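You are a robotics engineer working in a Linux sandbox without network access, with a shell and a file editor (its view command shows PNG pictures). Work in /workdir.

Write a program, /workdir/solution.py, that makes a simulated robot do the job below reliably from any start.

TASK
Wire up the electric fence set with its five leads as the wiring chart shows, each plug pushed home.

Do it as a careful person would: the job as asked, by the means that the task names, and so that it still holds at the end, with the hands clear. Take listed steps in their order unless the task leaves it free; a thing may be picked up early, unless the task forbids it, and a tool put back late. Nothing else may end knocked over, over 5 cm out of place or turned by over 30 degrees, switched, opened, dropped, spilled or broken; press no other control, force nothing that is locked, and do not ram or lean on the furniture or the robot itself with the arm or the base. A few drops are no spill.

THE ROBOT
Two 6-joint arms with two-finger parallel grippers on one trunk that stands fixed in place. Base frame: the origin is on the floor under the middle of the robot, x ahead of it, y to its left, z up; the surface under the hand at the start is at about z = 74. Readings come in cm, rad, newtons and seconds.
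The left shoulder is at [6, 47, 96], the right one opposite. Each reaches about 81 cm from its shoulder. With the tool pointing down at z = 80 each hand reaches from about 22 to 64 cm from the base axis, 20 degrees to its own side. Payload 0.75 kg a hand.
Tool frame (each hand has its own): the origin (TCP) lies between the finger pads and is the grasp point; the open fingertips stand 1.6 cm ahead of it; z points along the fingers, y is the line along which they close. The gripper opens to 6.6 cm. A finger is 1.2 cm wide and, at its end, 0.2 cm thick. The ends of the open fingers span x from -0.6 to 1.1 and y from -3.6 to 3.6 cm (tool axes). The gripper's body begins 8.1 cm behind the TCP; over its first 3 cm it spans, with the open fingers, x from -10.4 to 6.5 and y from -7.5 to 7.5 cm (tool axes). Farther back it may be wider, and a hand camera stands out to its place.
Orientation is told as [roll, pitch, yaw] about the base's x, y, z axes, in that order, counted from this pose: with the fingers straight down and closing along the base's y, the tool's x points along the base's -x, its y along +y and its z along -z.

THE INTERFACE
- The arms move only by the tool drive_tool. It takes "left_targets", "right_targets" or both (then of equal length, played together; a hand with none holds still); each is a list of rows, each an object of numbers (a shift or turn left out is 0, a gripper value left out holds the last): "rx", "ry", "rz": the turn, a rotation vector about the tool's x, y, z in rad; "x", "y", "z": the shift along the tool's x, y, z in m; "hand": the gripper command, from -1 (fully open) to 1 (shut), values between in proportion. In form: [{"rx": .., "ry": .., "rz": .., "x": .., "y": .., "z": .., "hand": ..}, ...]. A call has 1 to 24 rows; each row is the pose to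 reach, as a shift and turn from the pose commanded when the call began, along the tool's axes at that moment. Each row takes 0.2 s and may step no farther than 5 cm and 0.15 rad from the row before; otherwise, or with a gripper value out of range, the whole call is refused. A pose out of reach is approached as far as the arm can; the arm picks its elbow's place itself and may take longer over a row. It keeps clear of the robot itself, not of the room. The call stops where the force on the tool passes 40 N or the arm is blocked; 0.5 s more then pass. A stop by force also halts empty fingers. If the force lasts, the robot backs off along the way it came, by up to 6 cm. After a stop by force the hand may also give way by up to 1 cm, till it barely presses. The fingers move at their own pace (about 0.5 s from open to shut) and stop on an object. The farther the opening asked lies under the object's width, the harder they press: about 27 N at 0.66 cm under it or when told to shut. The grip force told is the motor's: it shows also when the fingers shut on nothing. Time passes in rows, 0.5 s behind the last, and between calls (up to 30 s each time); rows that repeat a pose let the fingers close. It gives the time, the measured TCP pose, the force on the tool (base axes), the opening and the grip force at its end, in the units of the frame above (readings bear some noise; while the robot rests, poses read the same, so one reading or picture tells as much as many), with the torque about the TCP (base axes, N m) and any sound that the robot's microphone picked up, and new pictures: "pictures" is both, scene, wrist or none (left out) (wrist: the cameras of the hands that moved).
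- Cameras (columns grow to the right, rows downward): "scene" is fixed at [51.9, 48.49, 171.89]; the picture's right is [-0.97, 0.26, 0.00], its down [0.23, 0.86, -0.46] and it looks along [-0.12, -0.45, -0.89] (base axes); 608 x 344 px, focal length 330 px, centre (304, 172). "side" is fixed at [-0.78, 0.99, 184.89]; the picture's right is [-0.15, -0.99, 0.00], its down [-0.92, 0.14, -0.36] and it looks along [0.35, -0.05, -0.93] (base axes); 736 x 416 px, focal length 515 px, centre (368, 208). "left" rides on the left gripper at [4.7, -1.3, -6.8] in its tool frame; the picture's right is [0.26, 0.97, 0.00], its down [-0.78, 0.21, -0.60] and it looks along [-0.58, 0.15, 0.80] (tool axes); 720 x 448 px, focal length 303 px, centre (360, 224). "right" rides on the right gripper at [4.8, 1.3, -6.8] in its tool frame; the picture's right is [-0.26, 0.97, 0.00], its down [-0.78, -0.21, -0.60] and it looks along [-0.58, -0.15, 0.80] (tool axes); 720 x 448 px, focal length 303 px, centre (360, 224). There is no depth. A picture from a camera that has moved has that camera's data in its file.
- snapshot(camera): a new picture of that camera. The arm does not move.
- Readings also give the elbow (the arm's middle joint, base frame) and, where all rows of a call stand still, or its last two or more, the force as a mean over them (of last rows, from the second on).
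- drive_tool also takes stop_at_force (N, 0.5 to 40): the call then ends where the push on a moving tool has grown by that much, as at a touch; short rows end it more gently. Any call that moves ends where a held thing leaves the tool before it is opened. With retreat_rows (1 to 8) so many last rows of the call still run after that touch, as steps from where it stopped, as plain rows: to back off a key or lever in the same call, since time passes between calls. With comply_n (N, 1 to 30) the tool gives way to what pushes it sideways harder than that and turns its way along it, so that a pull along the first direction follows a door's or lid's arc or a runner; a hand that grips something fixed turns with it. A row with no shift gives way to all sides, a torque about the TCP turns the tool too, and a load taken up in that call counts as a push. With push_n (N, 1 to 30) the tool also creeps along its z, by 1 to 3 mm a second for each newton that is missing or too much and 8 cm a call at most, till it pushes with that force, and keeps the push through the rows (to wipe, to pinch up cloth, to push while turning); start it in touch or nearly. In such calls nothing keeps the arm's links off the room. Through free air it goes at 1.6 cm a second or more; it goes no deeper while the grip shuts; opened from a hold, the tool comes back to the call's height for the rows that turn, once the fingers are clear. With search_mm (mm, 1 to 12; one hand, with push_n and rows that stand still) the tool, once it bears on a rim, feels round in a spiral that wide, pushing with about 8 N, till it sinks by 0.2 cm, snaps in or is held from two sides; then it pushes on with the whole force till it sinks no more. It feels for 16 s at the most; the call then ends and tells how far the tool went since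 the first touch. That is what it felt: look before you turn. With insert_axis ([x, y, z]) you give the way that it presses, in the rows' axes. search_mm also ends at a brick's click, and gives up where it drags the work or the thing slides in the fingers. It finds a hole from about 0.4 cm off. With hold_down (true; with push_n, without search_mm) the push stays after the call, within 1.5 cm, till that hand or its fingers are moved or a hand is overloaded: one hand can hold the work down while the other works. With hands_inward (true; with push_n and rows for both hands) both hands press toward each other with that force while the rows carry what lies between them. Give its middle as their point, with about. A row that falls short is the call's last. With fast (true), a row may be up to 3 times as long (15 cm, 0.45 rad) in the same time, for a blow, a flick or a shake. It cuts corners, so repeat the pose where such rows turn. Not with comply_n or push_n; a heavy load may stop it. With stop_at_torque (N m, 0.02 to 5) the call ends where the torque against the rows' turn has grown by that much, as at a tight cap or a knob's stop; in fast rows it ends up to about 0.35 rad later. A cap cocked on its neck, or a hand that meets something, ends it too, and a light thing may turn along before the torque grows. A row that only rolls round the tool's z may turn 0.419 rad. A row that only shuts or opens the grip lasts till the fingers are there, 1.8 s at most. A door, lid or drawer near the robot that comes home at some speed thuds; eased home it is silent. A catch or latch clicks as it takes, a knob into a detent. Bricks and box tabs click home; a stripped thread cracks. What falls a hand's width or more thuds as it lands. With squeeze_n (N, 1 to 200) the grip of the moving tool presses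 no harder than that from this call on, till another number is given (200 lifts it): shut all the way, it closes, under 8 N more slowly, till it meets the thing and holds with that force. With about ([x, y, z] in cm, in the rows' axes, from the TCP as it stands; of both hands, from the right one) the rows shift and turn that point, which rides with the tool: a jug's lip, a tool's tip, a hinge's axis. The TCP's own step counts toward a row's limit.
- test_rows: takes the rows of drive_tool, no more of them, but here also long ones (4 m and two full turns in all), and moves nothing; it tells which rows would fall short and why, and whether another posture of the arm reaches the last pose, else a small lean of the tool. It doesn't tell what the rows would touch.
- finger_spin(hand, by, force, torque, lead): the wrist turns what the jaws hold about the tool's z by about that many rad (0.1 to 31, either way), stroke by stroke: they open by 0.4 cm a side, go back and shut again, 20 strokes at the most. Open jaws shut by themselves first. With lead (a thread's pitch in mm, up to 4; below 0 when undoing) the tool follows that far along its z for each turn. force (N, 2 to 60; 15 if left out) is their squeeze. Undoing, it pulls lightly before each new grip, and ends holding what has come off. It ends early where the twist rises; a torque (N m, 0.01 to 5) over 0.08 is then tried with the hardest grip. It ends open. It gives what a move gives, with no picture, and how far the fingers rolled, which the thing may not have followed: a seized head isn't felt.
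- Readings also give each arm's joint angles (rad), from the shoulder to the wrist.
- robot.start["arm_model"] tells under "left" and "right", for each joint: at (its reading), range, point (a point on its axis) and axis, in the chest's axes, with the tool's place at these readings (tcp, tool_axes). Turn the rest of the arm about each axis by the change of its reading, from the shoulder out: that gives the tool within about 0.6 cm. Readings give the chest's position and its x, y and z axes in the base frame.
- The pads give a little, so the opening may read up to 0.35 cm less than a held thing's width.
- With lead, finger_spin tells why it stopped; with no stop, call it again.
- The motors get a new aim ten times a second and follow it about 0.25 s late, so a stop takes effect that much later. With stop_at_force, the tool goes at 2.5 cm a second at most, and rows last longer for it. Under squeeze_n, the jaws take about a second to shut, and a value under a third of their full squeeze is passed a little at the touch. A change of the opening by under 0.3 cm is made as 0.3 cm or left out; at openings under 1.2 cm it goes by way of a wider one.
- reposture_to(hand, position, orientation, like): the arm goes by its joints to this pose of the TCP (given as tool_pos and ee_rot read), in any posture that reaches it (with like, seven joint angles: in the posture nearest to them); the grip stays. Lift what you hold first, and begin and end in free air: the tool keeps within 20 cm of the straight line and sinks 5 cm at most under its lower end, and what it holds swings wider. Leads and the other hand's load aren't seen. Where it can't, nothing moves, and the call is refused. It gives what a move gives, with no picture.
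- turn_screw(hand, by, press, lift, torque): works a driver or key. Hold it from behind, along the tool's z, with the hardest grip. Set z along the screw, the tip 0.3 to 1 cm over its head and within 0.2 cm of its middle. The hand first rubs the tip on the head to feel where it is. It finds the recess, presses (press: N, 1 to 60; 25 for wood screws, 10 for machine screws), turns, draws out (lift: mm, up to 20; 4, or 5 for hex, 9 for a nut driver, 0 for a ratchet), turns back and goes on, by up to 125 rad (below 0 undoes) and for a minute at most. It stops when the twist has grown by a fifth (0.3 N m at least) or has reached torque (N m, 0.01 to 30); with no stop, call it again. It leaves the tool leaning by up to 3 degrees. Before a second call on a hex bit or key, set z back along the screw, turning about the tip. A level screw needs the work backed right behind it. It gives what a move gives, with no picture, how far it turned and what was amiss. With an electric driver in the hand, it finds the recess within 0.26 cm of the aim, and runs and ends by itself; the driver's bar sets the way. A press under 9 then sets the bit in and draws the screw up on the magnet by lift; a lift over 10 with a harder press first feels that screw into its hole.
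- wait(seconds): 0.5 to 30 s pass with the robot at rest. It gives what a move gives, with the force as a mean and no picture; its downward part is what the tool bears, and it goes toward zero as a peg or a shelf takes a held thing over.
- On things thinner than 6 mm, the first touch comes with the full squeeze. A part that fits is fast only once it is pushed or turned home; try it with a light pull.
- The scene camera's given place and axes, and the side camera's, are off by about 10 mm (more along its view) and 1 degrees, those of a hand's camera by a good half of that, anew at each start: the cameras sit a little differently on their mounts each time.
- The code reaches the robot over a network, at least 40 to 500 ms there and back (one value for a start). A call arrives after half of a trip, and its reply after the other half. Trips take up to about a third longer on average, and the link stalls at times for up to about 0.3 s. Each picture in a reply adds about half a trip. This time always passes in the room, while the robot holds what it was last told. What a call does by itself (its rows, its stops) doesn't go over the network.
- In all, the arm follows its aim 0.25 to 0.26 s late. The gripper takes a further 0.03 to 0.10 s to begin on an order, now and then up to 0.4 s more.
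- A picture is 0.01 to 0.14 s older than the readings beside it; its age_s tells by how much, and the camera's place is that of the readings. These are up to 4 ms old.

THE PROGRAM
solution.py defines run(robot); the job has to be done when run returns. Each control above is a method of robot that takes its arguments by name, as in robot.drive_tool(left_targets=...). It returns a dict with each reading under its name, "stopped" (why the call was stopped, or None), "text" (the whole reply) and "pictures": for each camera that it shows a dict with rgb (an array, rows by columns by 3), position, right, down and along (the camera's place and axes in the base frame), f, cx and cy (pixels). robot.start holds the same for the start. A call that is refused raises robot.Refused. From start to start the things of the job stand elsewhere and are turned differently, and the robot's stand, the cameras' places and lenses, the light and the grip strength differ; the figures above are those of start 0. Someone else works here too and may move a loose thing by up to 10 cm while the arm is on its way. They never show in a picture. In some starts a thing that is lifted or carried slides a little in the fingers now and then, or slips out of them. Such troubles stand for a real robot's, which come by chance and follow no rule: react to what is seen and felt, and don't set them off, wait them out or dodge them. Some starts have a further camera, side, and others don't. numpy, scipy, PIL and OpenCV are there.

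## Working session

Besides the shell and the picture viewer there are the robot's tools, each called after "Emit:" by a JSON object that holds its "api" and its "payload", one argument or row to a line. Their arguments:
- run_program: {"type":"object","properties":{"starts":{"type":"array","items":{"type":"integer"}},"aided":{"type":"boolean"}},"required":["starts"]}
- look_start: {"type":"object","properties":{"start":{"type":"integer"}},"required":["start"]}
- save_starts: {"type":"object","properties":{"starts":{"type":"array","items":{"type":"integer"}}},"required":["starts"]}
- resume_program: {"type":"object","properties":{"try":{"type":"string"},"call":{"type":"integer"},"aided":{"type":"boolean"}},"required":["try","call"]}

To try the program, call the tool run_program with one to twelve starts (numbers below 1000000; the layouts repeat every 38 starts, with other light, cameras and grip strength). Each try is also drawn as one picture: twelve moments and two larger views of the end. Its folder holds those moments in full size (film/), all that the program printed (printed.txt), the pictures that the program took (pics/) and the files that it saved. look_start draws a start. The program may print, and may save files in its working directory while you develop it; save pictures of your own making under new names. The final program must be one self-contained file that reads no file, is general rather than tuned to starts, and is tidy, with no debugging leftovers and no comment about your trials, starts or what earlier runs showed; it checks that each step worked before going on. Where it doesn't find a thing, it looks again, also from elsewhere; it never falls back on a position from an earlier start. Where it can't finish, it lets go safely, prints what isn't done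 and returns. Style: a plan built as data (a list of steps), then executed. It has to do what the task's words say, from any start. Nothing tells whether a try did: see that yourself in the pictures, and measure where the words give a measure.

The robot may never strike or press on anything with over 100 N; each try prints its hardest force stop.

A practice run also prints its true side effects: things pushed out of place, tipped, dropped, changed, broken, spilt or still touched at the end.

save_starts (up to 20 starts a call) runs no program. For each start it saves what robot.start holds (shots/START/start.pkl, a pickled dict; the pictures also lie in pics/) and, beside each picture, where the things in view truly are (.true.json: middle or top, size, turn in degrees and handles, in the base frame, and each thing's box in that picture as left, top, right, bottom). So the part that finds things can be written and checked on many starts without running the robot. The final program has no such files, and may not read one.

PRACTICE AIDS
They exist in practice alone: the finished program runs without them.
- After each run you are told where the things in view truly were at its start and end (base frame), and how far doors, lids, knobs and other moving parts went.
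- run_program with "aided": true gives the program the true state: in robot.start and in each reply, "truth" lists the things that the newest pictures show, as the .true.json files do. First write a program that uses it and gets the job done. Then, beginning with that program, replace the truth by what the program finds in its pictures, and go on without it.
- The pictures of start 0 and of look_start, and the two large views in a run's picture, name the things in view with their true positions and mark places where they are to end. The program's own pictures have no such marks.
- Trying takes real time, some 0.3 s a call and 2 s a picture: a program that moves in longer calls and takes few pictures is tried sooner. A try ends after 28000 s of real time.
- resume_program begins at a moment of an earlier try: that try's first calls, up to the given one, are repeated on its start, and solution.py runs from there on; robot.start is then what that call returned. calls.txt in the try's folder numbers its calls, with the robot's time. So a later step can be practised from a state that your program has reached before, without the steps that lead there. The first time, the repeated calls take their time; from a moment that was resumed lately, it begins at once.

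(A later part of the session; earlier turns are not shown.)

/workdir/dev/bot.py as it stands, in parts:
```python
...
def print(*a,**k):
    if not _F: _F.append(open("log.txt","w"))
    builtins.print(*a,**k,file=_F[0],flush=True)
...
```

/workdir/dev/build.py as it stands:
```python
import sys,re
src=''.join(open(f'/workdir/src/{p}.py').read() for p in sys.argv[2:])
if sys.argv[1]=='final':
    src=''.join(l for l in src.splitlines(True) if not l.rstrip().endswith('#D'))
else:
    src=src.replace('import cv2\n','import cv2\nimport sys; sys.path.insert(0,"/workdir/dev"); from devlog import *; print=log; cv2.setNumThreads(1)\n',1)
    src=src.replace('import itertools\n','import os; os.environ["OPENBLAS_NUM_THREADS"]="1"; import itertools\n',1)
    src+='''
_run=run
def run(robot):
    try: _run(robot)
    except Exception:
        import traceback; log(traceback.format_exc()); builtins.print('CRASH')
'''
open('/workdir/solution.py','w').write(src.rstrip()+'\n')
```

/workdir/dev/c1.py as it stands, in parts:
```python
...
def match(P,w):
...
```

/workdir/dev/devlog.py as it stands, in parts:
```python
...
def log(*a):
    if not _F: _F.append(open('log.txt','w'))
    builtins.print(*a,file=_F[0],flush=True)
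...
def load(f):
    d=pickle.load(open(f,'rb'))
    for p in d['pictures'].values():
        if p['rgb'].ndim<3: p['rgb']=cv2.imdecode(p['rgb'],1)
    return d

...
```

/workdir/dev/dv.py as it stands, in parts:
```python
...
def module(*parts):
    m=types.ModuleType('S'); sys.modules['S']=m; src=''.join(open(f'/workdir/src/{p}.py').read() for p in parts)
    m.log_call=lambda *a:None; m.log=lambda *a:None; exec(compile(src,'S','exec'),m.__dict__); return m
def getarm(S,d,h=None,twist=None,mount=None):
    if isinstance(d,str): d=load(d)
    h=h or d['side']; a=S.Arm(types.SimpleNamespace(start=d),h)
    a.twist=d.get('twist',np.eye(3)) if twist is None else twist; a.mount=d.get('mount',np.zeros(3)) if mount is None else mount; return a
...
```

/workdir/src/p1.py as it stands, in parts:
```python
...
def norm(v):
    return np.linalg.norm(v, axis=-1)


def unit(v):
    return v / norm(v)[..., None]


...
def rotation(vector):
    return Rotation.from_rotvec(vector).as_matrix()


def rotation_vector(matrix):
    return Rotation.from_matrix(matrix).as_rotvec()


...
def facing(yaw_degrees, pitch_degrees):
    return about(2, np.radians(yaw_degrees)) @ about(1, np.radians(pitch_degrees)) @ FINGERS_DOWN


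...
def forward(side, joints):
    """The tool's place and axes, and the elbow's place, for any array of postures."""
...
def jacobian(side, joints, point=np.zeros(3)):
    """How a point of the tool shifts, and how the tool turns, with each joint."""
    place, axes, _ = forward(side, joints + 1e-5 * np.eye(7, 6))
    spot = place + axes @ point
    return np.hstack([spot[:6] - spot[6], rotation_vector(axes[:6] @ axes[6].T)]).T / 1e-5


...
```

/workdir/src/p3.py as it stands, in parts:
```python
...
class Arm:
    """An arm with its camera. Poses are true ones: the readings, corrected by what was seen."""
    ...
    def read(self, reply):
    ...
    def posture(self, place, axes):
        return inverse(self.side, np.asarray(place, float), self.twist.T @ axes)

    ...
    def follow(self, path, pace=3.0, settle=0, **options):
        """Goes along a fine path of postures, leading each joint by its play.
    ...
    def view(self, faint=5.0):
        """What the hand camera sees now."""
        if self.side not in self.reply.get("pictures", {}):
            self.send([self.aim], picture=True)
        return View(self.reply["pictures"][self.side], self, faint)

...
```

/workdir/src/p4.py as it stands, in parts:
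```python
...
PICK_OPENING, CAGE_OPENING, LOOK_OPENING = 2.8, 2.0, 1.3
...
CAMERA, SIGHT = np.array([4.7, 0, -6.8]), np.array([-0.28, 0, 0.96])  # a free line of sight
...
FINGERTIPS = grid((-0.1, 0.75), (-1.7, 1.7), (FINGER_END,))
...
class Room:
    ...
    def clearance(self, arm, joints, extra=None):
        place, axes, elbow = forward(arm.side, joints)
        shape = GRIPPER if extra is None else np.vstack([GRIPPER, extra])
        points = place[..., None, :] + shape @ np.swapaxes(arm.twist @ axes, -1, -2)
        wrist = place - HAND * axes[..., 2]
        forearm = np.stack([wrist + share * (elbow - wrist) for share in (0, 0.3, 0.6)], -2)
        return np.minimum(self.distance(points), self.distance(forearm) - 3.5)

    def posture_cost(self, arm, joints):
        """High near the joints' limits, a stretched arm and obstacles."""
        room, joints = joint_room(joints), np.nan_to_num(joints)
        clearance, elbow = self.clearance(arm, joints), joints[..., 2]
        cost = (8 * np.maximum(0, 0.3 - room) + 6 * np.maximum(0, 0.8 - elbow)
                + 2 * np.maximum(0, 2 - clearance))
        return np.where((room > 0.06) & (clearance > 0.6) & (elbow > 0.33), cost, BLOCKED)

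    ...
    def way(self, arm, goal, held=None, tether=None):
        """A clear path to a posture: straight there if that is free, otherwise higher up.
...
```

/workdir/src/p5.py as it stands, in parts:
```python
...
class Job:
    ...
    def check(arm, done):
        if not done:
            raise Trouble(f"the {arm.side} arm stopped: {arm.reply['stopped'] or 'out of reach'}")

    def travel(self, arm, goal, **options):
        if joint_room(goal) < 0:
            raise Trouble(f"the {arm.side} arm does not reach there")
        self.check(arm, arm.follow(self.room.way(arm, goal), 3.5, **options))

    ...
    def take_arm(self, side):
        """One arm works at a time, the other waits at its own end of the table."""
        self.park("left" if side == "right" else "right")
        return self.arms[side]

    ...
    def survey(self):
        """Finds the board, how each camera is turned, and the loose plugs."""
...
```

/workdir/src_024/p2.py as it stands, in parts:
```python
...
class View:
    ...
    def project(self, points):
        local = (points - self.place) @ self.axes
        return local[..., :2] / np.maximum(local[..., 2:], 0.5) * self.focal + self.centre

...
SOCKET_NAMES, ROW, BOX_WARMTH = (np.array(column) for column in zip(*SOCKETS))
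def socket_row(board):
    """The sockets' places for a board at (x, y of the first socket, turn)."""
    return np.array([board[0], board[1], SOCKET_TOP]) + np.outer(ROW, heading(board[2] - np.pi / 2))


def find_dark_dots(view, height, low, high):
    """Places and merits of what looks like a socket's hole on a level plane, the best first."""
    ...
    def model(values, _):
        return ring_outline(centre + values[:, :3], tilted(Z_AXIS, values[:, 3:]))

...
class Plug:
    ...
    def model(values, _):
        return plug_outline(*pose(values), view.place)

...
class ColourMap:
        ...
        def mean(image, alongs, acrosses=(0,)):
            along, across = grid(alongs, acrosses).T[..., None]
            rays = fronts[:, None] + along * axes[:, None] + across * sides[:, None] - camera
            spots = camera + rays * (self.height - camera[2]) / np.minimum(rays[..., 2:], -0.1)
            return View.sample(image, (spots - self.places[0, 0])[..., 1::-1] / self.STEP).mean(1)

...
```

View /workdir/dev/t.png

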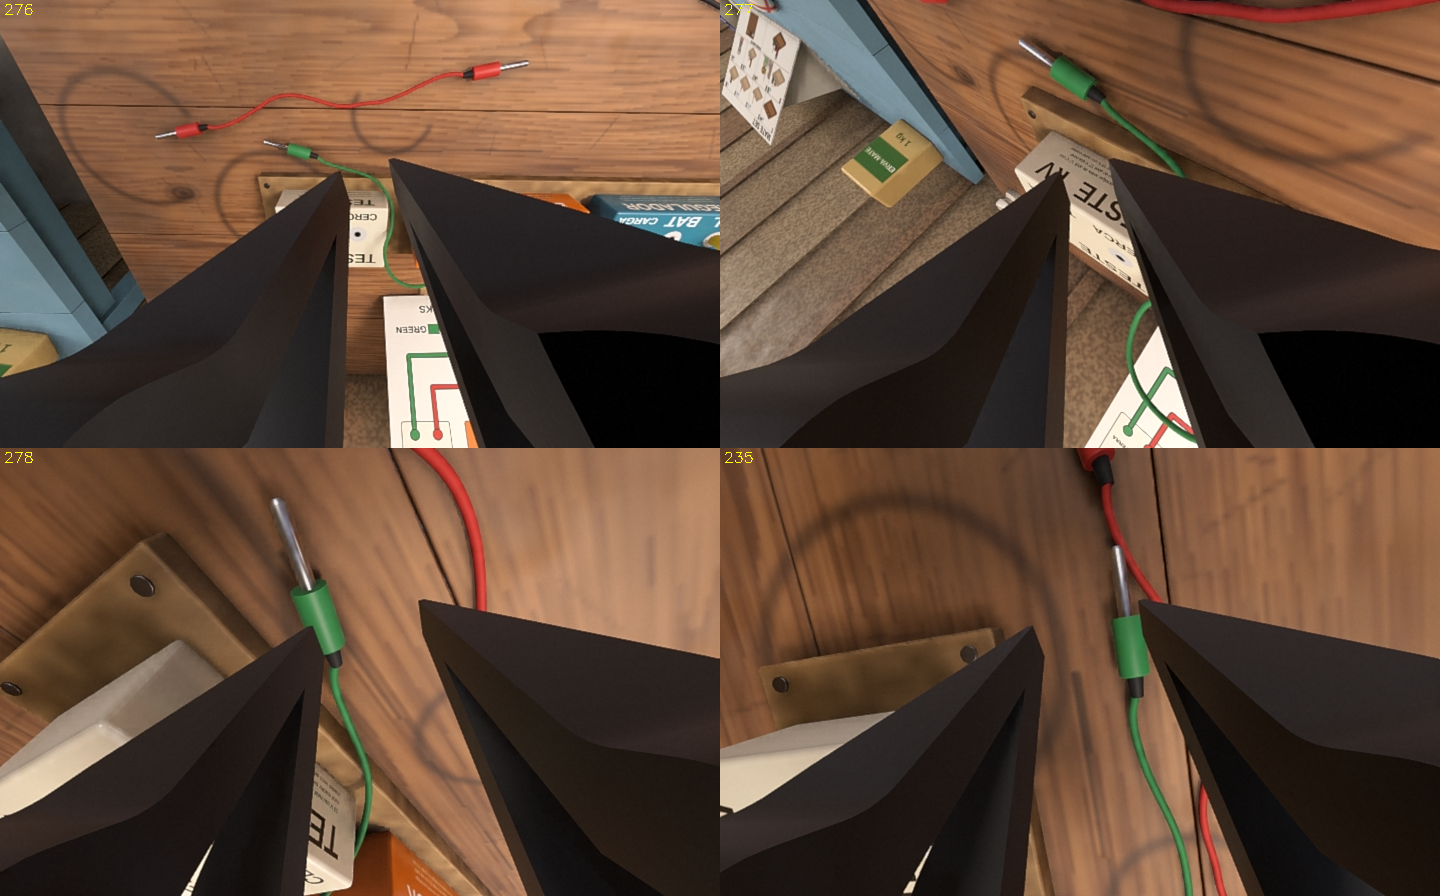

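```bash
cd /workdir/dev; cat > e1.py <<'EOF'
# gather plug sightings with truth
from dv import *
import re
np.set_printoptions(precision=2,suppress=True,linewidth=200)
S=module('p1','p2','p3')
out={}
def vec(s): return np.array([float(x) for x in re.findall(r'-?\d+\.?\d*(?:e-?\d+)?',s)])
for run in sorted(glob.glob('../runs/029_*')):
    obs=[]; n=0; col=None
    for l in open(run+'/log.txt'):
        m=re.match(r'  \[(\d+)\]',l)
        if m: n=int(m[1]); continue
        if l.startswith('plug in'): col=l.split()[2]
        items=[]
        if l.startswith('found'):
            c=l.split()[1]
            for a,b,me in re.findall(r'\(array\(\[([^\]]*)\]\), array\(\[([^\]]*)\]\), np.float\d+\(([\d.]+)\)',l.split('expected')[0])[:1]: items.append((c,vec(a),vec(b),float(me),'f'))
        if l.startswith('   sized'):
            a,b=re.findall(r'\[([^\]]*)\]',l)[:2]; items.append((col,vec(a),vec(b),float(l.split()[-1]),'s'))
        if l.startswith('   refind'):
            a,b=re.findall(r'\[([^\]]*)\]',l)[:2]; items.append((col,vec(a),vec(b),float(l.split()[-2]),'r'))
        for c,mid,ax,me,kind in items:
            if me<0.42: continue
            try: d=load(f'{run}/d/{n:04d}.pkl')
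            except Exception: continue
            a=getarm(S,d); v=a.view()
            T=[t for t in d.get('truth',[]) if t['name']==c+' jack plug' and np.linalg.norm(np.array(t['centre'])-mid)<4]
            if not T: continue
            t=T[0]
            tw=a.twist
            obs.append(dict(n=n,side=d['side'],q=a.joints,place=a.place,axes=a.axes_read,cam=tw.T@(v.place-a.place),ray=tw.T@(mid-v.place),truth=np.array(t['centre']),axis=ax,kind=kind,t=t,tw=tw))
    out[run]=obs; print(run,len(obs))
pickle.dump(out,open('e1.pkl','wb'))
print(obs[0]['t'])
EOF
python e1.py
```

```text
../runs/029_start12 77
../runs/029_start2 67
../runs/029_start20 74
../runs/029_start27 69
../runs/029_start4 63
../runs/029_start5 72
../runs/029_start7 57
../runs/029_start9 87
{'name': 'yellow jack plug', 'centre': [39.2, 33.5, 74.7], 'size': [1.4, 1.4, 6.6], 'yaw': 178.0, 'tilt': 90, 'foot_top_z': [74.0, 75.4]}
```

```bash
cd /workdir/dev; cat > e2.py <<'EOF'
from dv import *
from scipy.optimize import least_squares
np.set_printoptions(precision=2,suppress=True,linewidth=200)
S=module('p1','p2','p3')
D=pickle.load(open('e1.pkl','rb'))
def res(O,model,x,J):
    out=[]
    for o,j in zip(O,J):
        w,dp=model(o,j,x)
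        R=S.rotation(w); c=o['place']+dp+R@o['cam']; r=S.unit(R@o['ray'])
        t=o['truth']-o['axis']*ALONG-c
        out.append((t-(t@r)*r)/(0.2+0.01*np.linalg.norm(t)))
    return np.array(out)
ALONG=1.0
def base(o,j,x): return x[:3],x[3:6]*10
def tool(o,j,x): return o['axes']@x[:3],x[3:6]*10
def both(o,j,x): return x[:3]+o['axes']@x[6:9],x[3:6]*10
def joint(o,j,x): return j[3:]@x[:6],x[6:9]*10
def jointp(o,j,x): return j[3:]@x[:6],j[:3]@x[:6]+x[6:9]*10
def jointt(o,j,x): return j[3:]@x[:6]+o['axes']@x[9:12]*0.2,x[6:9]*10
def jointpt(o,j,x): return j[3:]@x[:6]+o['axes']@x[9:12]*0.2,j[:3]@x[:6]+x[6:9]*10
M=dict(base=(base,6),tool=(tool,6),both=(both,9),joint=(joint,9),jointp=(jointp,9),jointt=(jointt,12),jointpt=(jointpt,12))
for run,obs in D.items():
  for side in ('left','right'):
    O=[o for o in obs if o['side']==side]; J=[S.jacobian(side,o['q']) for o in O]
    if len(O)<10: continue
    line=''
    cur=res(O,lambda o,j,x:(S.rotation_vector(o['tw']),0),None,J); line+=' now %.2f'%np.sqrt((cur**2).sum(1).mean())
    for name,(m,n) in M.items():
        f=lambda x:np.r_[res(O,m,x,J).ravel(),x/0.06]
        x=least_squares(f,np.zeros(n),loss='soft_l1').x
        line+=' %s %.2f'%(name,np.sqrt((res(O,m,x,J)**2).sum(1).mean()))
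        if name=='jointpt': xs=x
    print(run[-8:],side[0],len(O),line,np.degrees(xs[:6]))
EOF
python e2.py
```

```text
_start12 l 34  now 1.57 base 0.91 tool 1.60 both 0.59 joint 0.75 jointp 0.21 jointt 0.66 jointpt 0.17 [-1.   -0.06 -0.08  2.74 -0.33  2.69]
_start12 r 43  now 1.53 base 0.92 tool 1.06 both 0.73 joint 0.62 jointp 0.36 jointt 0.61 jointpt 0.32 [-0.56  0.41  0.18  1.39  0.79 -0.01]
9_start2 l 36  now 1.34 base 0.87 tool 0.87 both 0.33 joint 0.44 jointp 0.37 jointt 0.37 jointpt 0.31 [ 0.44  0.14 -0.23 -1.5   0.18  2.16]
9_start2 r 31  now 1.46 base 1.32 tool 1.29 both 1.23 joint 1.08 jointp 1.12 jointt 1.08 jointpt 1.12 [-0.03  0.23  0.13 -0.24  1.   -0.37]
_start20 l 21  now 2.93 base 1.34 tool 1.98 both 0.75 joint 0.89 jointp 0.24 jointt 0.75 jointpt 0.20 [-1.48 -0.19  0.27  4.05  0.4   0.87]
_start20 r 53  now 1.22 base 1.11 tool 1.04 both 0.80 joint 0.67 jointp 0.32 jointt 0.64 jointpt 0.27 [-0.55  0.79 -1.17  1.64  1.51 -1.45]
_start27 l 28  now 1.41 base 0.62 tool 0.65 both 0.51 joint 0.45 jointp 0.29 jointt 0.43 jointpt 0.23 [-0.38  0.29 -0.68  0.51  1.97  0.84]
_start27 r 41  now 1.18 base 0.72 tool 0.91 both 0.53 joint 0.52 jointp 0.30 jointt 0.40 jointpt 0.18 [-0.47 -0.25  0.31  1.38  0.35  0.4 ]
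9_start4 l 37  now 1.42 base 1.06 tool 1.02 both 0.87 joint 0.58 jointp 0.36 jointt 0.56 jointpt 0.32 [ 0.11  0.24 -0.88 -1.11  2.25 -0.13]
9_start4 r 26  now 3.06 base 1.91 tool 2.46 both 1.31 joint 1.07 jointp 1.10 jointt 1.07 jointpt 1.08 [-1.29 -0.58  0.5   3.27  0.92  1.48]
9_start5 l 13  now 0.97 base 0.55 tool 0.57 both 0.40 joint 0.29 jointp 0.21 jointt 0.28 jointpt 0.18 [ 0.43 -0.28  0.57 -0.78 -1.26  0.31]
9_start5 r 59  now 1.47 base 1.24 tool 1.34 both 1.03 joint 0.67 jointp 0.22 jointt 0.66 jointpt 0.21 [-0.49 -0.11 -0.15  1.3   1.8  -0.07]
9_start7 l 15  now 2.17 base 1.71 tool 2.13 both 1.14 joint 0.88 jointp 0.14 jointt 0.87 jointpt 0.14 [ 0.73  0.13 -0.2  -2.96  0.92 -0.36]
9_start7 r 42  now 1.83 base 1.15 tool 0.89 both 0.81 joint 0.49 jointp 0.29 jointt 0.47 jointpt 0.29 [-0.21  0.37 -0.22  0.6  -1.33 -4.15]
9_start9 l 28  now 1.97 base 1.05 tool 1.46 both 0.69 joint 0.51 jointp 0.24 jointt 0.47 jointpt 0.18 [-1.   -0.35  0.05  1.91  1.11  0.29]
9_start9 r 59  now 3.57 base 2.59 tool 3.47 both 1.67 joint 1.43 jointp 0.85 jointt 1.37 jointpt 0.85 [ 1.49  0.42 -0.4  -4.44  1.54 -1.47]
```

```bash
cd /workdir; cat > src/x_cal.py <<'EOF'


def run(robot):
    job=Job(robot)
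    _f=Arm.follow
    Job.travel=lambda self,arm,goal,**o: self.check(arm, arm.follow(self.room.way(arm, goal), 3.0, **o))
    job.survey()
    rnd=np.random.default_rng(1)
    for side in ("left","right"):
        arm=job.take_arm(side); done=0
        for _ in range(3000):
            k=rnd.integers(0,6) if side=="left" else rnd.integers(4,10)
            target=job.room.sockets[SOCKET_NAMES[k]]
            yaw=rnd.uniform(-130,130); pitch=rnd.uniform(-55,25)
            axes=rotation(np.r_[rnd.normal(0,0.15,2),0])@facing(yaw,pitch)
            dist=rnd.uniform(17,32)
            place=target-dist*(axes@SIGHT)-axes@CAMERA
            if (axes@SIGHT)[2]>-0.55 or place[2]<87 or place[0]<24: continue
            q=arm.posture(place,axes)
            if job.room.posture_cost(arm,q)>1.5 or job.room.clearance(arm,q,FINGERTIPS)<3: continue
            try: job.travel(arm,q,opening=LOOK_OPENING,settle=1,picture=True)
            except Trouble as t: log("TROUBLE",t); continue
            log("cal",side,k,yaw,pitch,dist); done+=1
            if done==16: break
EOF
python dev/build.py dev p1 p2 p3 p4 p5 x_cal
```

```text
(no output)
```

Emit:
{"api": "run_program", "payload": {
  "starts": [9,4,20,7],
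  "aided": true
}}

```text
start 9: the program ran to its end; ended at 166 s after 50 calls; force stops 0; side effects: none; picture: runs/030_start9/film.png
truly, at the start (base frame, cm): yellow lead middle [38.6, 15.8, 74.3]; yellow jack plug middle [39.2, 33.5, 74.7], turned 178.0 degrees; yellow jack plug middle [38.0, -1.9, 74.7], turned 178.0 degrees; blue lead middle [28.8, 9.3, 74.4]; blue jack plug middle [32.7, 26.4, 74.7], turned 165.0 degrees; blue jack plug middle [23.3, -7.7, 74.7], turned 165.0 degrees; black lead middle [26.1, -5.4, 74.3]; black jack plug middle [26.9, 8.8, 74.7], turned 176.0 degrees; black jack plug middle [25.2, -19.5, 74.7], turned 176.0 degrees; red lead middle [36.1, -39.8, 74.3]; red jack plug middle [32.7, -22.5, 74.7], turned -169.0 degrees; red jack plug middle [39.6, -57.2, 74.7], turned -169.0 degrees; green lead middle [39.0, -30.5, 74.3]; green jack plug middle [39.0, -12.8, 74.7], turned 180.0 degrees; green jack plug middle [39.0, -48.2, 74.7], turned -180.0 degrees; wiring chart middle [72.4, -10.8, 87.4], turned -86.0 degrees
truly, at the end (base frame, cm): yellow lead middle [38.6, 15.8, 74.3]; yellow jack plug middle [39.2, 33.5, 74.7], turned 178.0 degrees; yellow jack plug middle [38.0, -1.9, 74.7], turned 178.0 degrees; blue lead middle [28.8, 9.3, 74.4]; blue jack plug middle [32.7, 26.4, 74.7], turned 165.0 degrees; blue jack plug middle [23.3, -7.7, 74.7], turned 165.0 degrees; black lead middle [26.1, -5.4, 74.3]; black jack plug middle [26.9, 8.8, 74.7], turned 176.0 degrees; black jack plug middle [25.2, -19.5, 74.7], turned 176.0 degrees; red lead middle [36.1, -39.8, 74.3]; red jack plug middle [32.7, -22.5, 74.7], turned -169.0 degrees; red jack plug middle [39.6, -57.2, 74.7], turned -169.0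 degrees; green lead middle [39.0, -30.5, 74.3]; green jack plug middle [39.0, -12.8, 74.7], turned 180.0 degrees; green jack plug middle [39.0, -48.2, 74.7], turned -180.0 degrees; wiring chart middle [72.4, -10.8, 87.4], turned -86.0 degrees

start 4: the program ran to its end; ended at 173 s after 51 calls; force stops 0; side effects: none; picture: runs/030_start4/film.png
truly, at the start (base frame, cm): yellow lead middle [40.5, 18.0, 74.3]; yellow jack plug middle [41.6, 35.7, 74.7], turned 176.0 degrees; yellow jack plug middle [39.4, 0.3, 74.7], turned 176.0 degrees; blue lead middle [35.9, 13.5, 74.3]; blue jack plug middle [36.4, 31.2, 74.7], turned 178.0 degrees; blue jack plug middle [35.4, -4.2, 74.7], turned 178.0 degrees; black lead middle [30.3, -21.5, 74.3]; black jack plug middle [28.1, -7.6, 74.7], turned -178.0 degrees; black jack plug middle [35.4, -34.6, 74.7], turned -154.0 degrees; red lead middle [32.7, -37.7, 74.3]; red jack plug middle [32.9, -20.0, 74.7], turned 180.0 degrees; red jack plug middle [32.6, -55.4, 74.7], turned 179.0 degrees; green lead middle [40.0, -33.7, 74.3]; green jack plug middle [39.1, -16.1, 74.7], turned -177.0 degrees; green jack plug middle [41.0, -51.4, 74.7], turned -177.0 degrees; wiring chart middle [73.6, -12.8, 87.4], turned -99.0 degrees
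truly, at the end (base frame, cm): yellow lead middle [40.5, 18.0, 74.3]; yellow jack plug middle [41.6, 35.7, 74.7], turned 176.0 degrees; yellow jack plug middle [39.4, 0.3, 74.7], turned 176.0 degrees; blue lead middle [35.9, 13.5, 74.3]; blue jack plug middle [36.4, 31.2, 74.7], turned 178.0 degrees; blue jack plug middle [35.4, -4.2, 74.7], turned 178.0 degrees; black lead middle [30.3, -21.5, 74.3]; black jack plug middle [28.1, -7.6, 74.7], turned -178.0 degrees; black jack plug middle [35.4, -34.6, 74.7], turned -154.0 degrees; red lead middle [32.7, -37.7, 74.3]; red jack plug middle [32.9, -20.0, 74.7], turned 180.0 degrees; red jack plug middle [32.6, -55.4, 74.7], turned 179.0 degrees; green lead middle [40.0, -33.7, 74.3]; green jack plug middle [39.1, -16.1, 74.7], turned -177.0 degrees; green jack plug middle [41.0, -51.4, 74.7], turned -177.0 degrees; wiring chart middle [73.6, -12.8, 87.4], turned -99.0 degrees

start 20: the program ran to its end; ended at 190 s after 49 calls; force stops 0; side effects: none; picture: runs/030_start20/film.png
truly, at the start (base frame, cm): yellow lead middle [40.1, 11.1, 74.3]; yellow jack plug middle [38.5, 28.7, 74.7], turned -175.0 degrees; yellow jack plug middle [41.7, -6.6, 74.7], turned -175.0 degrees; blue lead middle [29.4, 12.6, 74.3]; blue jack plug middle [25.9, 29.8, 74.7], turned -171.0 degrees; blue jack plug middle [31.4, -5.1, 74.7], turned -171.0 degrees; black lead middle [28.7, -6.8, 74.3]; black jack plug middle [28.8, 7.4, 74.7], turned 180.0 degrees; black jack plug middle [28.7, -21.0, 74.7], turned 180.0 degrees; red lead middle [31.0, -37.4, 74.3]; red jack plug middle [33.4, -19.9, 74.7], turned 172.0 degrees; red jack plug middle [28.6, -54.9, 74.7], turned 172.0 degrees; green lead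 middle [38.3, -32.7, 74.3]; green jack plug middle [40.5, -15.1, 74.7], turned 173.0 degrees; green jack plug middle [36.2, -50.2, 74.7], turned 173.0 degrees
truly, at the end (base frame, cm): yellow lead middle [40.1, 11.1, 74.3]; yellow jack plug middle [38.5, 28.7, 74.7], turned -175.0 degrees; yellow jack plug middle [41.7, -6.6, 74.7], turned -175.0 degrees; blue lead middle [29.4, 12.6, 74.3]; blue jack plug middle [25.9, 29.8, 74.7], turned -171.0 degrees; blue jack plug middle [31.4, -5.1, 74.7], turned -171.0 degrees; black lead middle [28.7, -6.8, 74.3]; black jack plug middle [28.8, 7.4, 74.7], turned 180.0 degrees; black jack plug middle [28.7, -21.0, 74.7], turned 180.0 degrees; red lead middle [31.0, -37.4, 74.3]; red jack plug middle [33.4, -19.9, 74.7], turned 172.0 degrees; red jack plug middle [28.6, -54.9, 74.7], turned 172.0 degrees; green lead middle [38.3, -32.7, 74.3]; green jack plug middle [40.5, -15.1, 74.7], turned 173.0 degrees; green jack plug middle [36.2, -50.2, 74.7], turned 173.0 degrees; wiring chart middle [76.7, -17.9, 87.4], turned -84.0 degrees

start 7: the program ran to its end; ended at 173 s after 54 calls; force stops 0; side effects: none; picture: runs/030_start7/film.png
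truly, at the start (base frame, cm): yellow lead middle [51.5, 10.8, 74.3]; yellow jack plug middle [51.7, 28.5, 74.7], turned 179.0 degrees; yellow jack plug middle [51.2, -6.9, 74.7], turned 179.0 degrees; blue lead middle [44.8, 11.8, 74.3]; blue jack plug middle [46.7, 29.4, 74.7], turned 174.0 degrees; blue jack plug middle [42.8, -5.8, 74.7], turned 174.0 degrees; black lead middle [35.8, -20.8, 74.3]; black jack plug middle [37.2, -6.6, 74.7], turned 174.0 degrees; black jack plug middle [34.4, -34.9, 74.7], turned 174.0 degrees; red lead middle [40.5, -34.9, 74.3]; red jack plug middle [43.7, -17.4, 74.7], turned 170.0 degrees; red jack plug middle [37.3, -52.3, 74.7], turned 170.0 degrees; green lead middle [46.2, -39.2, 74.3]; green jack plug middle [50.4, -22.0, 74.7], turned 166.0 degrees; green jack plug middle [42.1, -56.4, 74.7], turned 166.0 degrees
truly, at the end (base frame, cm): yellow lead middle [51.5, 10.8, 74.3]; yellow jack plug middle [51.7, 28.5, 74.7], turned 179.0 degrees; yellow jack plug middle [51.2, -6.9, 74.7], turned 179.0 degrees; blue lead middle [44.8, 11.8, 74.3]; blue jack plug middle [46.7, 29.4, 74.7], turned 174.0 degrees; blue jack plug middle [42.8, -5.8, 74.7], turned 174.0 degrees; black lead middle [35.8, -20.8, 74.3]; black jack plug middle [37.2, -6.6, 74.7], turned 174.0 degrees; black jack plug middle [34.4, -34.9, 74.7], turned 174.0 degrees; red lead middle [40.5, -34.9, 74.3]; red jack plug middle [43.7, -17.4, 74.7], turned 170.0 degrees; red jack plug middle [37.3, -52.3, 74.7], turned 170.0 degrees; green lead middle [46.2, -39.2, 74.3]; green jack plug middle [50.4, -22.0, 74.7], turned 166.0 degrees; green jack plug middle [42.1, -56.4, 74.7], turned 166.0 degrees
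```

```bash
cd /workdir/dev; cat > c1.py <<'EOF'
# collect socket dots in all pictures of run 030
from dv import *
import re
np.set_printoptions(precision=2,suppress=True,linewidth=200)
S=module('p1','p2','p3')
out={}
for run in sorted(glob.glob('../runs/030_*')):
    L=open(run+'/log.txt').read()
    b=[float(x) for x in re.search(r'board \[([^\]]*)\]',L)[1].split()]
    board=np.array([round(b[0]/5)*5,round(b[1]/2.5)*2.5,0.]); row=S.socket_row(board)
    files=sorted(glob.glob(run+'/d/*.pkl')); last={}
    for f in files: d=load(f); last[d['side']]=d
    obs=[]
    for f in files:
        d=load(f); h=d['side']; a=getarm(S,d,twist=last[h]['twist'],mount=last[h]['mount']); v=a.view()
        spots,merit=S.find_dark_dots(v,S.SOCKET_TOP,(board[0]-4,board[1]-75),(board[0]+4,board[1]+5))
        seen={}
        for k,p in enumerate(row):
            if not len(spots): break
            dist=np.linalg.norm(spots-p,axis=1); j=np.argmax((dist<2.6)*merit)
            if dist[j]<2.6:
                seen[k]=(v.project(spots[j]),merit[j])
        pic=d['pictures'][h]
        given=np.array([pic['right'],pic['down'],pic['along']]).T
        cam=((np.array(pic['position'])-a.place)@a.axes_read+last[h]['mount'], a.axes_read.T@S.Rotation.from_matrix(given).as_matrix())
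        obs.append(dict(n=d['n'],side=h,q=a.joints,cam=cam,f=v.focal,c=v.centre,seen=seen,F=a.force))
        print(run[-7:],d['n'],h[0],a.joints,{k:round(float(s[1]),2) for k,s in seen.items()}) if 'start9' in run else 0
    out[run]=(board,obs); print(run,b,board)
pickle.dump(out,open('c1.pkl','wb'))
EOF
time python c1.py
```

```text
../runs/030_start20 [50.51, 22.3, -0.01] [50.  22.5  0. ]
../runs/030_start4 [49.67, 27.46, 0.02] [50.  27.5  0. ]
../runs/030_start7 [60.11, 22.35, 0.0] [60.  22.5  0. ]
_start9 1 r [ 0.66 -0.29  1.94  0.02  1.55  0.4 ] {5: 0.5, 6: 0.53, 7: 0.56, 8: 0.66, 9: 0.65}
_start9 2 r [ 0.66 -0.29  1.95  0.03  1.55  0.4 ] {}
_start9 3 r [0.47 0.   1.64 0.02 1.58 0.2 ] {9: 0.66}
_start9 4 r [0.38 0.28 1.29 0.01 1.65 0.12] {4: 0.7, 5: 0.71, 6: 0.69, 7: 0.75, 8: 0.78, 9: 0.78}
_start9 5 r [ 0.38  0.29  1.3  -0.05  1.47  0.12] {5: 0.71, 6: 0.68, 7: 0.74, 8: 0.79, 9: 0.76}
_start9 6 r [ 0.67  0.43  1.57 -0.24  0.95  0.53] {4: 0.52, 5: 0.68, 6: 0.65, 7: 0.68, 8: 0.64}
_start9 8 l [0.95 0.04 1.58 0.04 1.57 0.69] {0: 0.52, 1: 0.55, 2: 0.58, 3: 0.54}
_start9 9 l [0.94 0.04 1.59 0.05 1.56 0.69] {1: 0.55, 6: 0.49, 7: 0.46}
_start9 10 l [0.76 0.28 1.28 0.03 1.65 0.5 ] {5: 0.62, 6: 0.59}
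_start9 11 l [0.65 0.59 0.78 0.03 1.85 0.4 ] {0: 0.7, 1: 0.72, 2: 0.71, 3: 0.74, 4: 0.71, 5: 0.69, 6: 0.66}
_start9 12 l [ 0.64  0.58  0.82 -0.07  1.67  0.37] {0: 0.71, 1: 0.76, 2: 0.75, 3: 0.77, 4: 0.75, 5: 0.69}
_start9 13 l [ 0.87  0.76  0.99 -0.14  1.1   0.63] {1: 0.74, 2: 0.68, 3: 0.52, 4: 0.58, 5: 0.73, 6: 0.69}
_start9 14 l [ 0.99  0.42  1.71 -0.79  0.5   1.17] {1: 0.74, 2: 0.63, 3: 0.63, 4: 0.66, 5: 0.56}
_start9 16 l [0.57 0.38 1.67 0.61 0.61 2.35] {0: 0.6, 2: 0.7, 3: 0.75, 4: 0.7}
_start9 17 l [ 1.01  0.53  1.08 -0.32  1.38  1.08] {0: 0.61, 1: 0.68, 2: 0.73, 3: 0.69, 4: 0.69, 5: 0.73}
_start9 18 l [0.74 0.57 1.2  0.03 1.06 2.31] {2: 0.71, 3: 0.64}
_start9 20 l [ 0.48  0.33  1.8   0.82  0.64 -1.16] {1: 0.55, 2: 0.69, 3: 0.58, 4: 0.4}
_start9 21 l [ 0.89  0.4   1.39 -0.49  1.47  1.65] {0: 0.69, 1: 0.73}
_start9 22 l [ 0.95  0.67  1.13 -0.22  0.92  0.31] {2: 0.75, 3: 0.65, 4: 0.56, 5: 0.67, 6: 0.59, 7: 0.45, 8: 0.3, 9: 0.19}
_start9 23 l [ 0.77  0.06  1.97 -0.39  0.7   0.42] {0: 0.73, 1: 0.68, 2: 0.67, 3: 0.66, 4: 0.57, 5: 0.36, 6: 0.26}
_start9 24 l [ 0.78  0.61  1.29  0.49  0.68 -0.89] {4: 0.56, 5: 0.63, 6: 0.42, 7: 0.21}
_start9 26 l [0.39 0.22 1.4  0.11 1.37 1.62] {0: 0.7}
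_start9 27 l [0.56 0.67 0.85 0.08 1.67 0.59] {0: 0.72, 1: 0.76, 2: 0.76, 3: 0.77, 4: 0.77}
_start9 28 l [ 0.75  0.76  0.67 -0.5   1.96 -0.95] {0: 0.66}
_start9 29 l [ 0.59  0.48  1.2  -0.01  1.4  -0.05] {0: 0.74, 1: 0.74, 2: 0.72, 3: 0.73, 4: 0.68, 5: 0.59, 6: 0.5, 7: 0.42}
_start9 30 l [ 0.64  0.51  0.93 -0.32  1.82 -0.72] {0: 0.7}
_start9 32 l [0.3  0.44 1.13 0.21 1.55 1.93] {0: 0.15}
_start9 33 l [0.8  0.63 1.07 0.03 1.07 2.31] {3: 0.7, 4: 0.69}
_start9 35 r [ 0.89  0.47  1.63 -0.45  0.54  0.82] {1: 0.38, 2: 0.65, 3: 0.73, 4: 0.74, 5: 0.56}
_start9 36 r [ 0.49  0.42  1.51 -0.32  1.29  2.23] {8: 0.65, 9: 0.35}
_start9 37 r [-0.13  0.22  1.49  0.24  1.49 -0.7 ] {2: 0.36, 3: 0.44, 4: 0.52, 5: 0.56, 6: 0.63, 7: 0.68, 8: 0.75, 9: 0.76}
_start9 38 r [0.44 0.18 1.44 0.06 1.43 0.19] {3: 0.72, 4: 0.74, 5: 0.71, 6: 0.74, 7: 0.75, 8: 0.76, 9: 0.75}
_start9 39 r [ 0.62  0.33  1.62 -0.12  0.97  0.05] {5: 0.72, 6: 0.74, 7: 0.65}
_start9 40 r [ 0.29  0.3   1.89  0.98  0.77 -1.6 ] {5: 0.73, 6: 0.74}
_start9 41 r [ 0.87  0.7   1.12 -0.4   1.3   1.03] {4: 0.72, 5: 0.62, 6: 0.66, 7: 0.65, 8: 0.62, 9: 0.51}
_start9 42 r [ 0.28 -0.07  2.21  0.49  0.53 -0.85] {5: 0.6, 6: 0.72, 7: 0.74, 8: 0.75}
_start9 43 r [-0.24  0.07  1.66  0.33  1.27 -2.38] {8: 0.63, 9: 0.65}
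_start9 44 r [ 0.62  0.11  2.07  0.1   0.36 -0.43] {5: 0.73, 6: 0.76}
_start9 45 r [ 0.79  0.42  1.36 -0.27  1.31  1.15] {5: 0.73, 6: 0.7, 7: 0.67, 8: 0.67, 9: 0.62}
_start9 46 r [ 0.52  0.41  1.51 -0.33  1.32  1.73] {8: 0.7, 9: 0.61}
_start9 47 r [-0.    0.46  1.06  0.17  1.82  0.18] {7: 0.61, 8: 0.72, 9: 0.79}
_start9 48 r [ 0.44  0.27  1.34 -0.1   1.47  2.15] {8: 0.77}
_start9 49 r [ 0.85  0.64  1.24 -0.39  1.18  1.92] {5: 0.64}
_start9 50 r [0.26 0.35 1.18 0.11 1.61 1.84] {8: 0.79}
../runs/030_start9 [50.16, 27.28, -0.01] [50.  27.5  0. ]
real	0m5.660s
user	0m5.591s
sys	0m0.158s
```

```bash
cd /workdir/dev; cat > c2.py <<'EOF'
from dv import *
from scipy.optimize import least_squares
np.set_printoptions(precision=2,suppress=True,linewidth=200)
S=module('p1','p2','p3')
D=pickle.load(open('c1.pkl','rb'))
TIP=np.array([0.25,0,1.6])
def torque(side,q):
    # gravity torque of a 1 kg mass at hand, per joint (N m)
    J=S.jacobian(side,q,np.array([-2,0,-12.])); return -J[2]*0.098
def proj(o,P,x,mode):
    q=o['q']+x[:6]
    if 'g' in mode: q=q+o['tq']*np.r_[0,x[9:13],0]*0.3
    p,A,_=S.forward(o['side'],q); R=S.rotation(x[6:9]*0.2) if 'c' in mode else np.eye(3)
    sh=x[13:16]*3 if 's' in mode else 0
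    c=p+A@(TIP+R@(o['cam'][0]+sh-TIP)); C=A@R@o['cam'][1]
    l=(P-c)@C
    return l[:,:2]/l[:,2:]*o['f']+o['c'], l[:,2]
def res(O,row,x,mode,mm=False):
    out=[]
    for o in O:
        ks=[k for k,s in o['seen'].items() if s[1]>0.5]
        if not ks: continue
        u,z=proj(o,row[ks],x,mode); e=u-np.array([o['seen'][k][0] for k in ks])
        out.append(e*(z[:,None]/o['f']*10 if mm else 1))
    return np.vstack(out)
if __name__=='__main__':
  for run,(board,obs) in D.items():
    row=S.socket_row(board)
    for side in ('left','right'):
        O=[o for o in obs if o['side']==side]
        for o in O: o['tq']=torque(side,o['q'])
        for mode in ('','c','cg','cs','cgs'):
            x=least_squares(lambda x:np.r_[res(O,row,x,mode).ravel(),x/0.05],np.zeros(16),loss='soft_l1').x
            e=np.linalg.norm(res(O,row,x,mode,True),axis=1)
            print(run[-7:],side[0],'%-4s'%mode,'mm med %.2f p90 %.2f max %.1f'%(np.median(e),np.percentile(e,90),e.max()),np.degrees(x[:6]),np.degrees(x[6:9]*.2),np.degrees(x[9:13]*.3) if 'g' in mode else '',x[13:]*3 if 's' in mode else '')
EOF
time python c2.py
```

```text
start20 l      mm med 0.71 p90 1.98 max 3.1 [-1.54 -0.33  0.35  4.12  0.31  0.71] [0. 0. 0.]  
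start20 l c    mm med 0.65 p90 1.41 max 1.8 [-1.54 -0.44  0.41  4.07  0.26  0.68] [ 0.03  0.37 -0.13]  
start20 l cg   mm med 0.48 p90 1.05 max 1.8 [-1.52 -1.22  0.54  4.    0.09  0.78] [-0.02  0.4  -0.04] [0.11 0.04 0.24 0.05] 
start20 l cs   mm med 0.53 p90 1.04 max 2.6 [-1.52 -0.24  0.19  4.01  0.34  0.78] [ 0.11  0.36 -0.03]  [ 0.04  0.04 -0.14]
start20 l cgs  mm med 0.46 p90 1.04 max 2.0 [-1.52 -0.98  0.55  4.    0.17  0.79] [ 0.02  0.4  -0.03] [ 0.09 -0.01  0.12 -0.01] [ 0.02  0.01 -0.06]
start20 r      mm med 1.18 p90 2.33 max 3.2 [-0.59  0.57 -0.66  1.89  0.98 -1.71] [0. 0. 0.]  
start20 r c    mm med 0.64 p90 1.31 max 1.8 [-0.65  0.6  -0.86  1.74  1.12 -1.64] [-0.36  0.53 -0.03]  
start20 r cg   mm med 0.63 p90 1.10 max 1.5 [-0.65  0.35 -0.58  1.73  1.03 -1.63] [-0.34  0.56 -0.03] [ 0.04 -0.07  0.04  0.33] 
start20 r cs   mm med 0.51 p90 0.94 max 1.4 [-0.63  0.51 -0.89  1.67  1.15 -1.61] [-0.41  0.26 -0.06]  [ 0.15 -0.01  0.08]
start20 r cgs  mm med 0.48 p90 0.94 max 1.3 [-0.59  0.77 -0.96  1.64  1.21 -1.57] [-0.47  0.21 -0.05] [-0.04 -0.02 -0.04  0.06] [ 0.17 -0.05  0.08]
_start4 l      mm med 1.02 p90 4.70 max 6.2 [-0.13  0.47 -0.74 -0.84  1.9  -0.32] [0. 0. 0.]  
_start4 l c    mm med 1.15 p90 1.91 max 2.8 [-0.04  0.45 -0.83 -0.83  1.77 -0.21] [-0.54  0.54 -0.07]  
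_start4 l cg   mm med 0.69 p90 1.49 max 2.5 [-0.03  0.87 -1.33 -0.78  1.59 -0.25] [-0.59  0.55 -0.1 ] [-0.09  0.19 -0.66  0.21] 
_start4 l cs   mm med 0.96 p90 1.75 max 3.2 [-0.02  0.32 -0.76 -0.89  1.75 -0.2 ] [-0.38  0.1   0.  ]  [0.14 0.07 0.11]
_start4 l cgs  mm med 0.57 p90 1.29 max 1.9 [-0.    1.85 -1.74 -0.84  1.97 -0.18] [-0.26  0.19  0.  ] [-0.2   0.15 -0.81 -0.07] [ 0.14  0.11 -0.08]
_start4 r      mm med 0.86 p90 2.07 max 3.8 [-1.52 -0.1   0.03  3.42  1.15  1.65] [0. 0. 0.]  
_start4 r c    mm med 0.69 p90 1.74 max 2.9 [-1.5  -0.26  0.17  3.47  0.98  1.55] [0.21 0.28 0.1 ]  
_start4 r cg   mm med 0.67 p90 1.53 max 2.8 [-1.5  -0.15 -0.22  3.48  0.97  1.53] [0.23 0.25 0.12] [-0.02  0.12  0.01  0.1 ] 
_start4 r cs   mm med 0.64 p90 1.49 max 2.6 [-1.47  0.    0.01  3.44  1.05  1.62] [0.04 0.48 0.06]  [-0.08 -0.06 -0.16]
_start4 r cgs  mm med 0.63 p90 1.39 max 2.2 [-1.42  0.37 -0.51  3.42  1.09  1.68] [-0.06  0.5   0.06] [-0.04  0.12 -0.27 -0.03] [-0.05 -0.11 -0.21]
_start7 l      mm med 0.90 p90 1.77 max 3.4 [ 0.84  0.48 -0.61 -2.92  1.04 -0.25] [0. 0. 0.]  
_start7 l c    mm med 0.89 p90 1.54 max 3.0 [ 0.81  0.52 -0.66 -2.9   1.12 -0.25] [ 0.13 -0.17  0.04]  
_start7 l cg   mm med 0.78 p90 1.48 max 2.8 [ 0.82  0.87 -2.01 -2.92  1.11 -0.29] [ 0.1  -0.2   0.04] [-0.07  0.44 -0.11 -0.2 ] 
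_start7 l cs   mm med 0.84 p90 1.51 max 2.9 [ 0.8   0.57 -0.72 -2.88  1.14 -0.29] [ 0.02 -0.18  0.01]  [ 0.01 -0.04 -0.05]
_start7 l cgs  mm med 0.73 p90 1.34 max 2.5 [ 0.81  1.35 -2.14 -2.9   1.23 -0.31] [ 0.07 -0.19  0.01] [-0.11  0.39 -0.31 -0.29] [ 0.01 -0.02 -0.13]
_start7 r      mm med 1.46 p90 4.00 max 6.5 [-0.1  -0.93  1.44  0.78 -1.98 -4.53] [0. 0. 0.]  
_start7 r c    mm med 1.26 p90 3.65 max 5.5 [-0.12 -0.9   1.49  0.69 -2.02 -4.46] [-0.22 -0.19 -0.06]  
_start7 r cg   mm med 0.74 p90 1.64 max 2.9 [-0.07 -2.    1.35  0.65 -1.74 -4.33] [-0.11 -0.12 -0.07] [ 0.21 -0.03  0.92  0.38] 
_start7 r cs   mm med 0.80 p90 1.54 max 2.9 [-0.01 -0.09  0.41  0.56 -1.41 -4.26] [-0.26 -0.41 -0.09]  [ 0.22 -0.05 -0.31]
_start7 r cgs  mm med 0.65 p90 1.46 max 2.2 [-0.04 -0.92  0.65  0.6  -1.41 -4.29] [-0.15 -0.44 -0.1 ] [ 0.09  0.03  0.6  -0.09] [ 0.19 -0.02 -0.13]
_start9 l      mm med 1.15 p90 2.23 max 3.9 [-1.02 -0.2  -0.15  1.82  1.12  0.18] [0. 0. 0.]  
_start9 l c    mm med 0.69 p90 1.17 max 2.2 [-1.03 -0.15 -0.09  1.97  1.11  0.02] [-0.18 -0.54 -0.  ]  
_start9 l cg   mm med 0.55 p90 1.08 max 1.7 [-1.03  0.28 -0.03  2.    1.08 -0.02] [-0.19 -0.57 -0.05] [-0.07 -0.04 -0.26  0.25] 
_start9 l cs   mm med 0.69 p90 1.15 max 1.9 [-1.03 -0.24  0.01  1.97  1.06  0.01] [-0.16 -0.56 -0.  ]  [-0.    0.01  0.07]
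_start9 l cgs  mm med 0.57 p90 0.97 max 1.5 [-1.02  0.67 -0.29  1.97  1.23  0.01] [-0.05 -0.63 -0.  ] [-0.11 -0.03 -0.32  0.12] [ 0.03  0.05 -0.04]
_start9 r      mm med 1.44 p90 3.62 max 4.2 [ 1.24  0.99 -1.19 -4.18  1.57 -1.83] [0. 0. 0.]  
_start9 r c    mm med 1.24 p90 3.65 max 5.8 [ 1.2   1.11 -1.34 -4.27  1.72 -1.65] [-0.33 -0.02 -0.08]  
_start9 r cg   mm med 0.93 p90 2.22 max 2.9 [ 1.3   1.99  0.9  -4.18  1.56 -1.68] [-0.05  0.33  0.01] [-0.17 -0.79 -1.02  0.71] 
_start9 r cs   mm med 1.14 p90 3.25 max 5.7 [ 1.13  0.97 -0.99 -4.16  1.5  -1.74] [-0.17  0.23 -0.06]  [-0.18  0.06 -0.05]
_start9 r cgs  mm med 0.85 p90 2.39 max 2.9 [ 1.39  2.23  0.49 -4.26  1.63 -1.52] [-0.28  0.32 -0.05] [-0.19 -0.69 -1.12  0.61] [ 0.02 -0.11 -0.03]
real	0m11.795s
user	0m11.762s
sys	0m0.070s
```

```bash
cd /workdir/dev; cat > c3.py <<'EOF'
from c2 import *
E=pickle.load(open('e1.pkl','rb'))
rnd=np.random.default_rng(0)
PR=np.radians([1,0.6,0.8,2.5,1.5,2.5,2.5,2.5,2.5])
def fit(sets,board=None):
    def f(v):
        row=S.socket_row(v[:3] if board is None else board)
        out=[v[2:3]/0.02, v[:2]*0 if board is None else v[:2]]
        for k,O in enumerate(sets):
            x=v[3+9*k:12+9*k]; out+= [res(O,row,x,'c').ravel()/1.2, x/PR]
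        return np.concatenate(out)
    v=least_squares(f,np.r_[53,25,np.zeros(19)],loss='soft_l1').x
    return v
for run,(board,obs) in D.items():
    sets=[[o for o in obs if o['side']==h and any(s[1]>0.5 for s in o['seen'].values())] for h in ('left','right')]
    ref=fit(sets,board); full=fit(sets); print(run,'board',full[:3]-board)
    Q=[np.array([o['q'] for o in E[run.replace('030','029')] if o['side']==h and o['kind']=='r']) for h in ('left','right')]
    for extra in (0,2,4,6,8,16):
        R=[]
        for rep in range(1 if extra in(0,16) else 5):
            sub=[O[:-16]+[O[-16:][i] for i in rnd.permutation(min(16,len(O)))[:extra]] for O in sets]
            v=fit(sub)
            for k,h in enumerate(('left','right')):
                p,A,_=S.forward(h,Q[k]+v[3+9*k:9+9*k]); p0,A0,_=S.forward(h,Q[k]+ref[3+9*k:9+9*k])
                d=p-p0; dxy=d[:,:2]-d[:,:2].mean(0)
                R.append([np.abs(d[:,2]).max()*10,np.linalg.norm(dxy,axis=1).max()*10,np.linalg.norm(d[:,:2].mean(0))*10,np.degrees(np.linalg.norm(S.rotation_vector(A@np.swapaxes(A0,1,2)),axis=1).max())])
        R=np.array(R); print('  extra',extra,'mean z,xy,bias,deg',R.mean(0),'max',R.max(0))
EOF
time python c3.py
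```

```text
../runs/030_start20 board [ 0.16 -0.14 -0.  ]
  extra 0 mean z,xy,bias,deg [0.63 0.77 0.94 0.28] max [0.82 1.35 1.55 0.38]
  extra 2 mean z,xy,bias,deg [0.57 0.72 0.9  0.29] max [0.88 2.26 1.58 0.63]
  extra 4 mean z,xy,bias,deg [0.65 0.71 1.08 0.29] max [1.22 1.86 1.89 0.56]
  extra 6 mean z,xy,bias,deg [0.46 0.55 1.02 0.19] max [0.62 0.93 1.48 0.32]
  extra 8 mean z,xy,bias,deg [0.34 0.37 0.91 0.19] max [0.76 0.83 1.61 0.35]
  extra 16 mean z,xy,bias,deg [0.23 0.49 1.27 0.17] max [0.36 0.66 1.43 0.21]
../runs/030_start4 board [-0.34  0.24  0.  ]
  extra 0 mean z,xy,bias,deg [1.11 2.95 4.6  0.62] max [1.56 3.66 5.48 0.67]
  extra 2 mean z,xy,bias,deg [0.94 2.04 3.44 0.5 ] max [2.13 3.2  4.59 0.69]
  extra 4 mean z,xy,bias,deg [0.72 1.83 3.3  0.36] max [1.56 2.48 4.96 0.45]
  extra 6 mean z,xy,bias,deg [0.72 1.69 3.14 0.35] max [1.94 2.36 5.08 0.47]
  extra 8 mean z,xy,bias,deg [0.83 1.75 3.32 0.33] max [2.11 2.25 4.76 0.42]
  extra 16 mean z,xy,bias,deg [0.55 1.71 3.15 0.31] max [0.8  1.84 3.66 0.33]
../runs/030_start7 board [-0.19  0.54  0.01]
  extra 0 mean z,xy,bias,deg [1.02 3.67 5.52 0.88] max [1.21 5.52 6.15 1.05]
  extra 2 mean z,xy,bias,deg [1.   3.41 5.16 0.79] max [1.62 6.22 7.26 1.01]
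  extra 4 mean z,xy,bias,deg [0.92 3.39 5.3  0.79] max [1.56 5.66 6.4  1.04]
  extra 6 mean z,xy,bias,deg [0.64 3.26 4.96 0.77] max [1.03 5.13 5.87 1.04]
  extra 8 mean z,xy,bias,deg [0.64 2.96 4.57 0.72] max [1.   4.66 5.27 0.92]
  extra 16 mean z,xy,bias,deg [0.72 3.07 4.72 0.73] max [0.76 4.67 5.25 0.88]
../runs/030_start9 board [-0.45 -0.28 -0.  ]
  extra 0 mean z,xy,bias,deg [1.08 3.95 5.6  0.75] max [1.82 5.82 6.4  0.85]
  extra 2 mean z,xy,bias,deg [0.91 2.52 4.25 0.47] max [1.65 4.19 5.43 0.7 ]
  extra 4 mean z,xy,bias,deg [1.05 2.77 4.79 0.52] max [1.88 4.21 5.8  0.74]
  extra 6 mean z,xy,bias,deg [1.01 2.46 4.7  0.52] max [1.77 3.93 5.85 0.76]
  extra 8 mean z,xy,bias,deg [1.03 2.69 5.01 0.54] max [1.77 4.33 6.07 0.76]
  extra 16 mean z,xy,bias,deg [1.2  2.74 5.27 0.57] max [1.89 4.02 6.21 0.75]
real	1m13.850s
user	1m13.559s
sys	0m0.058s
```

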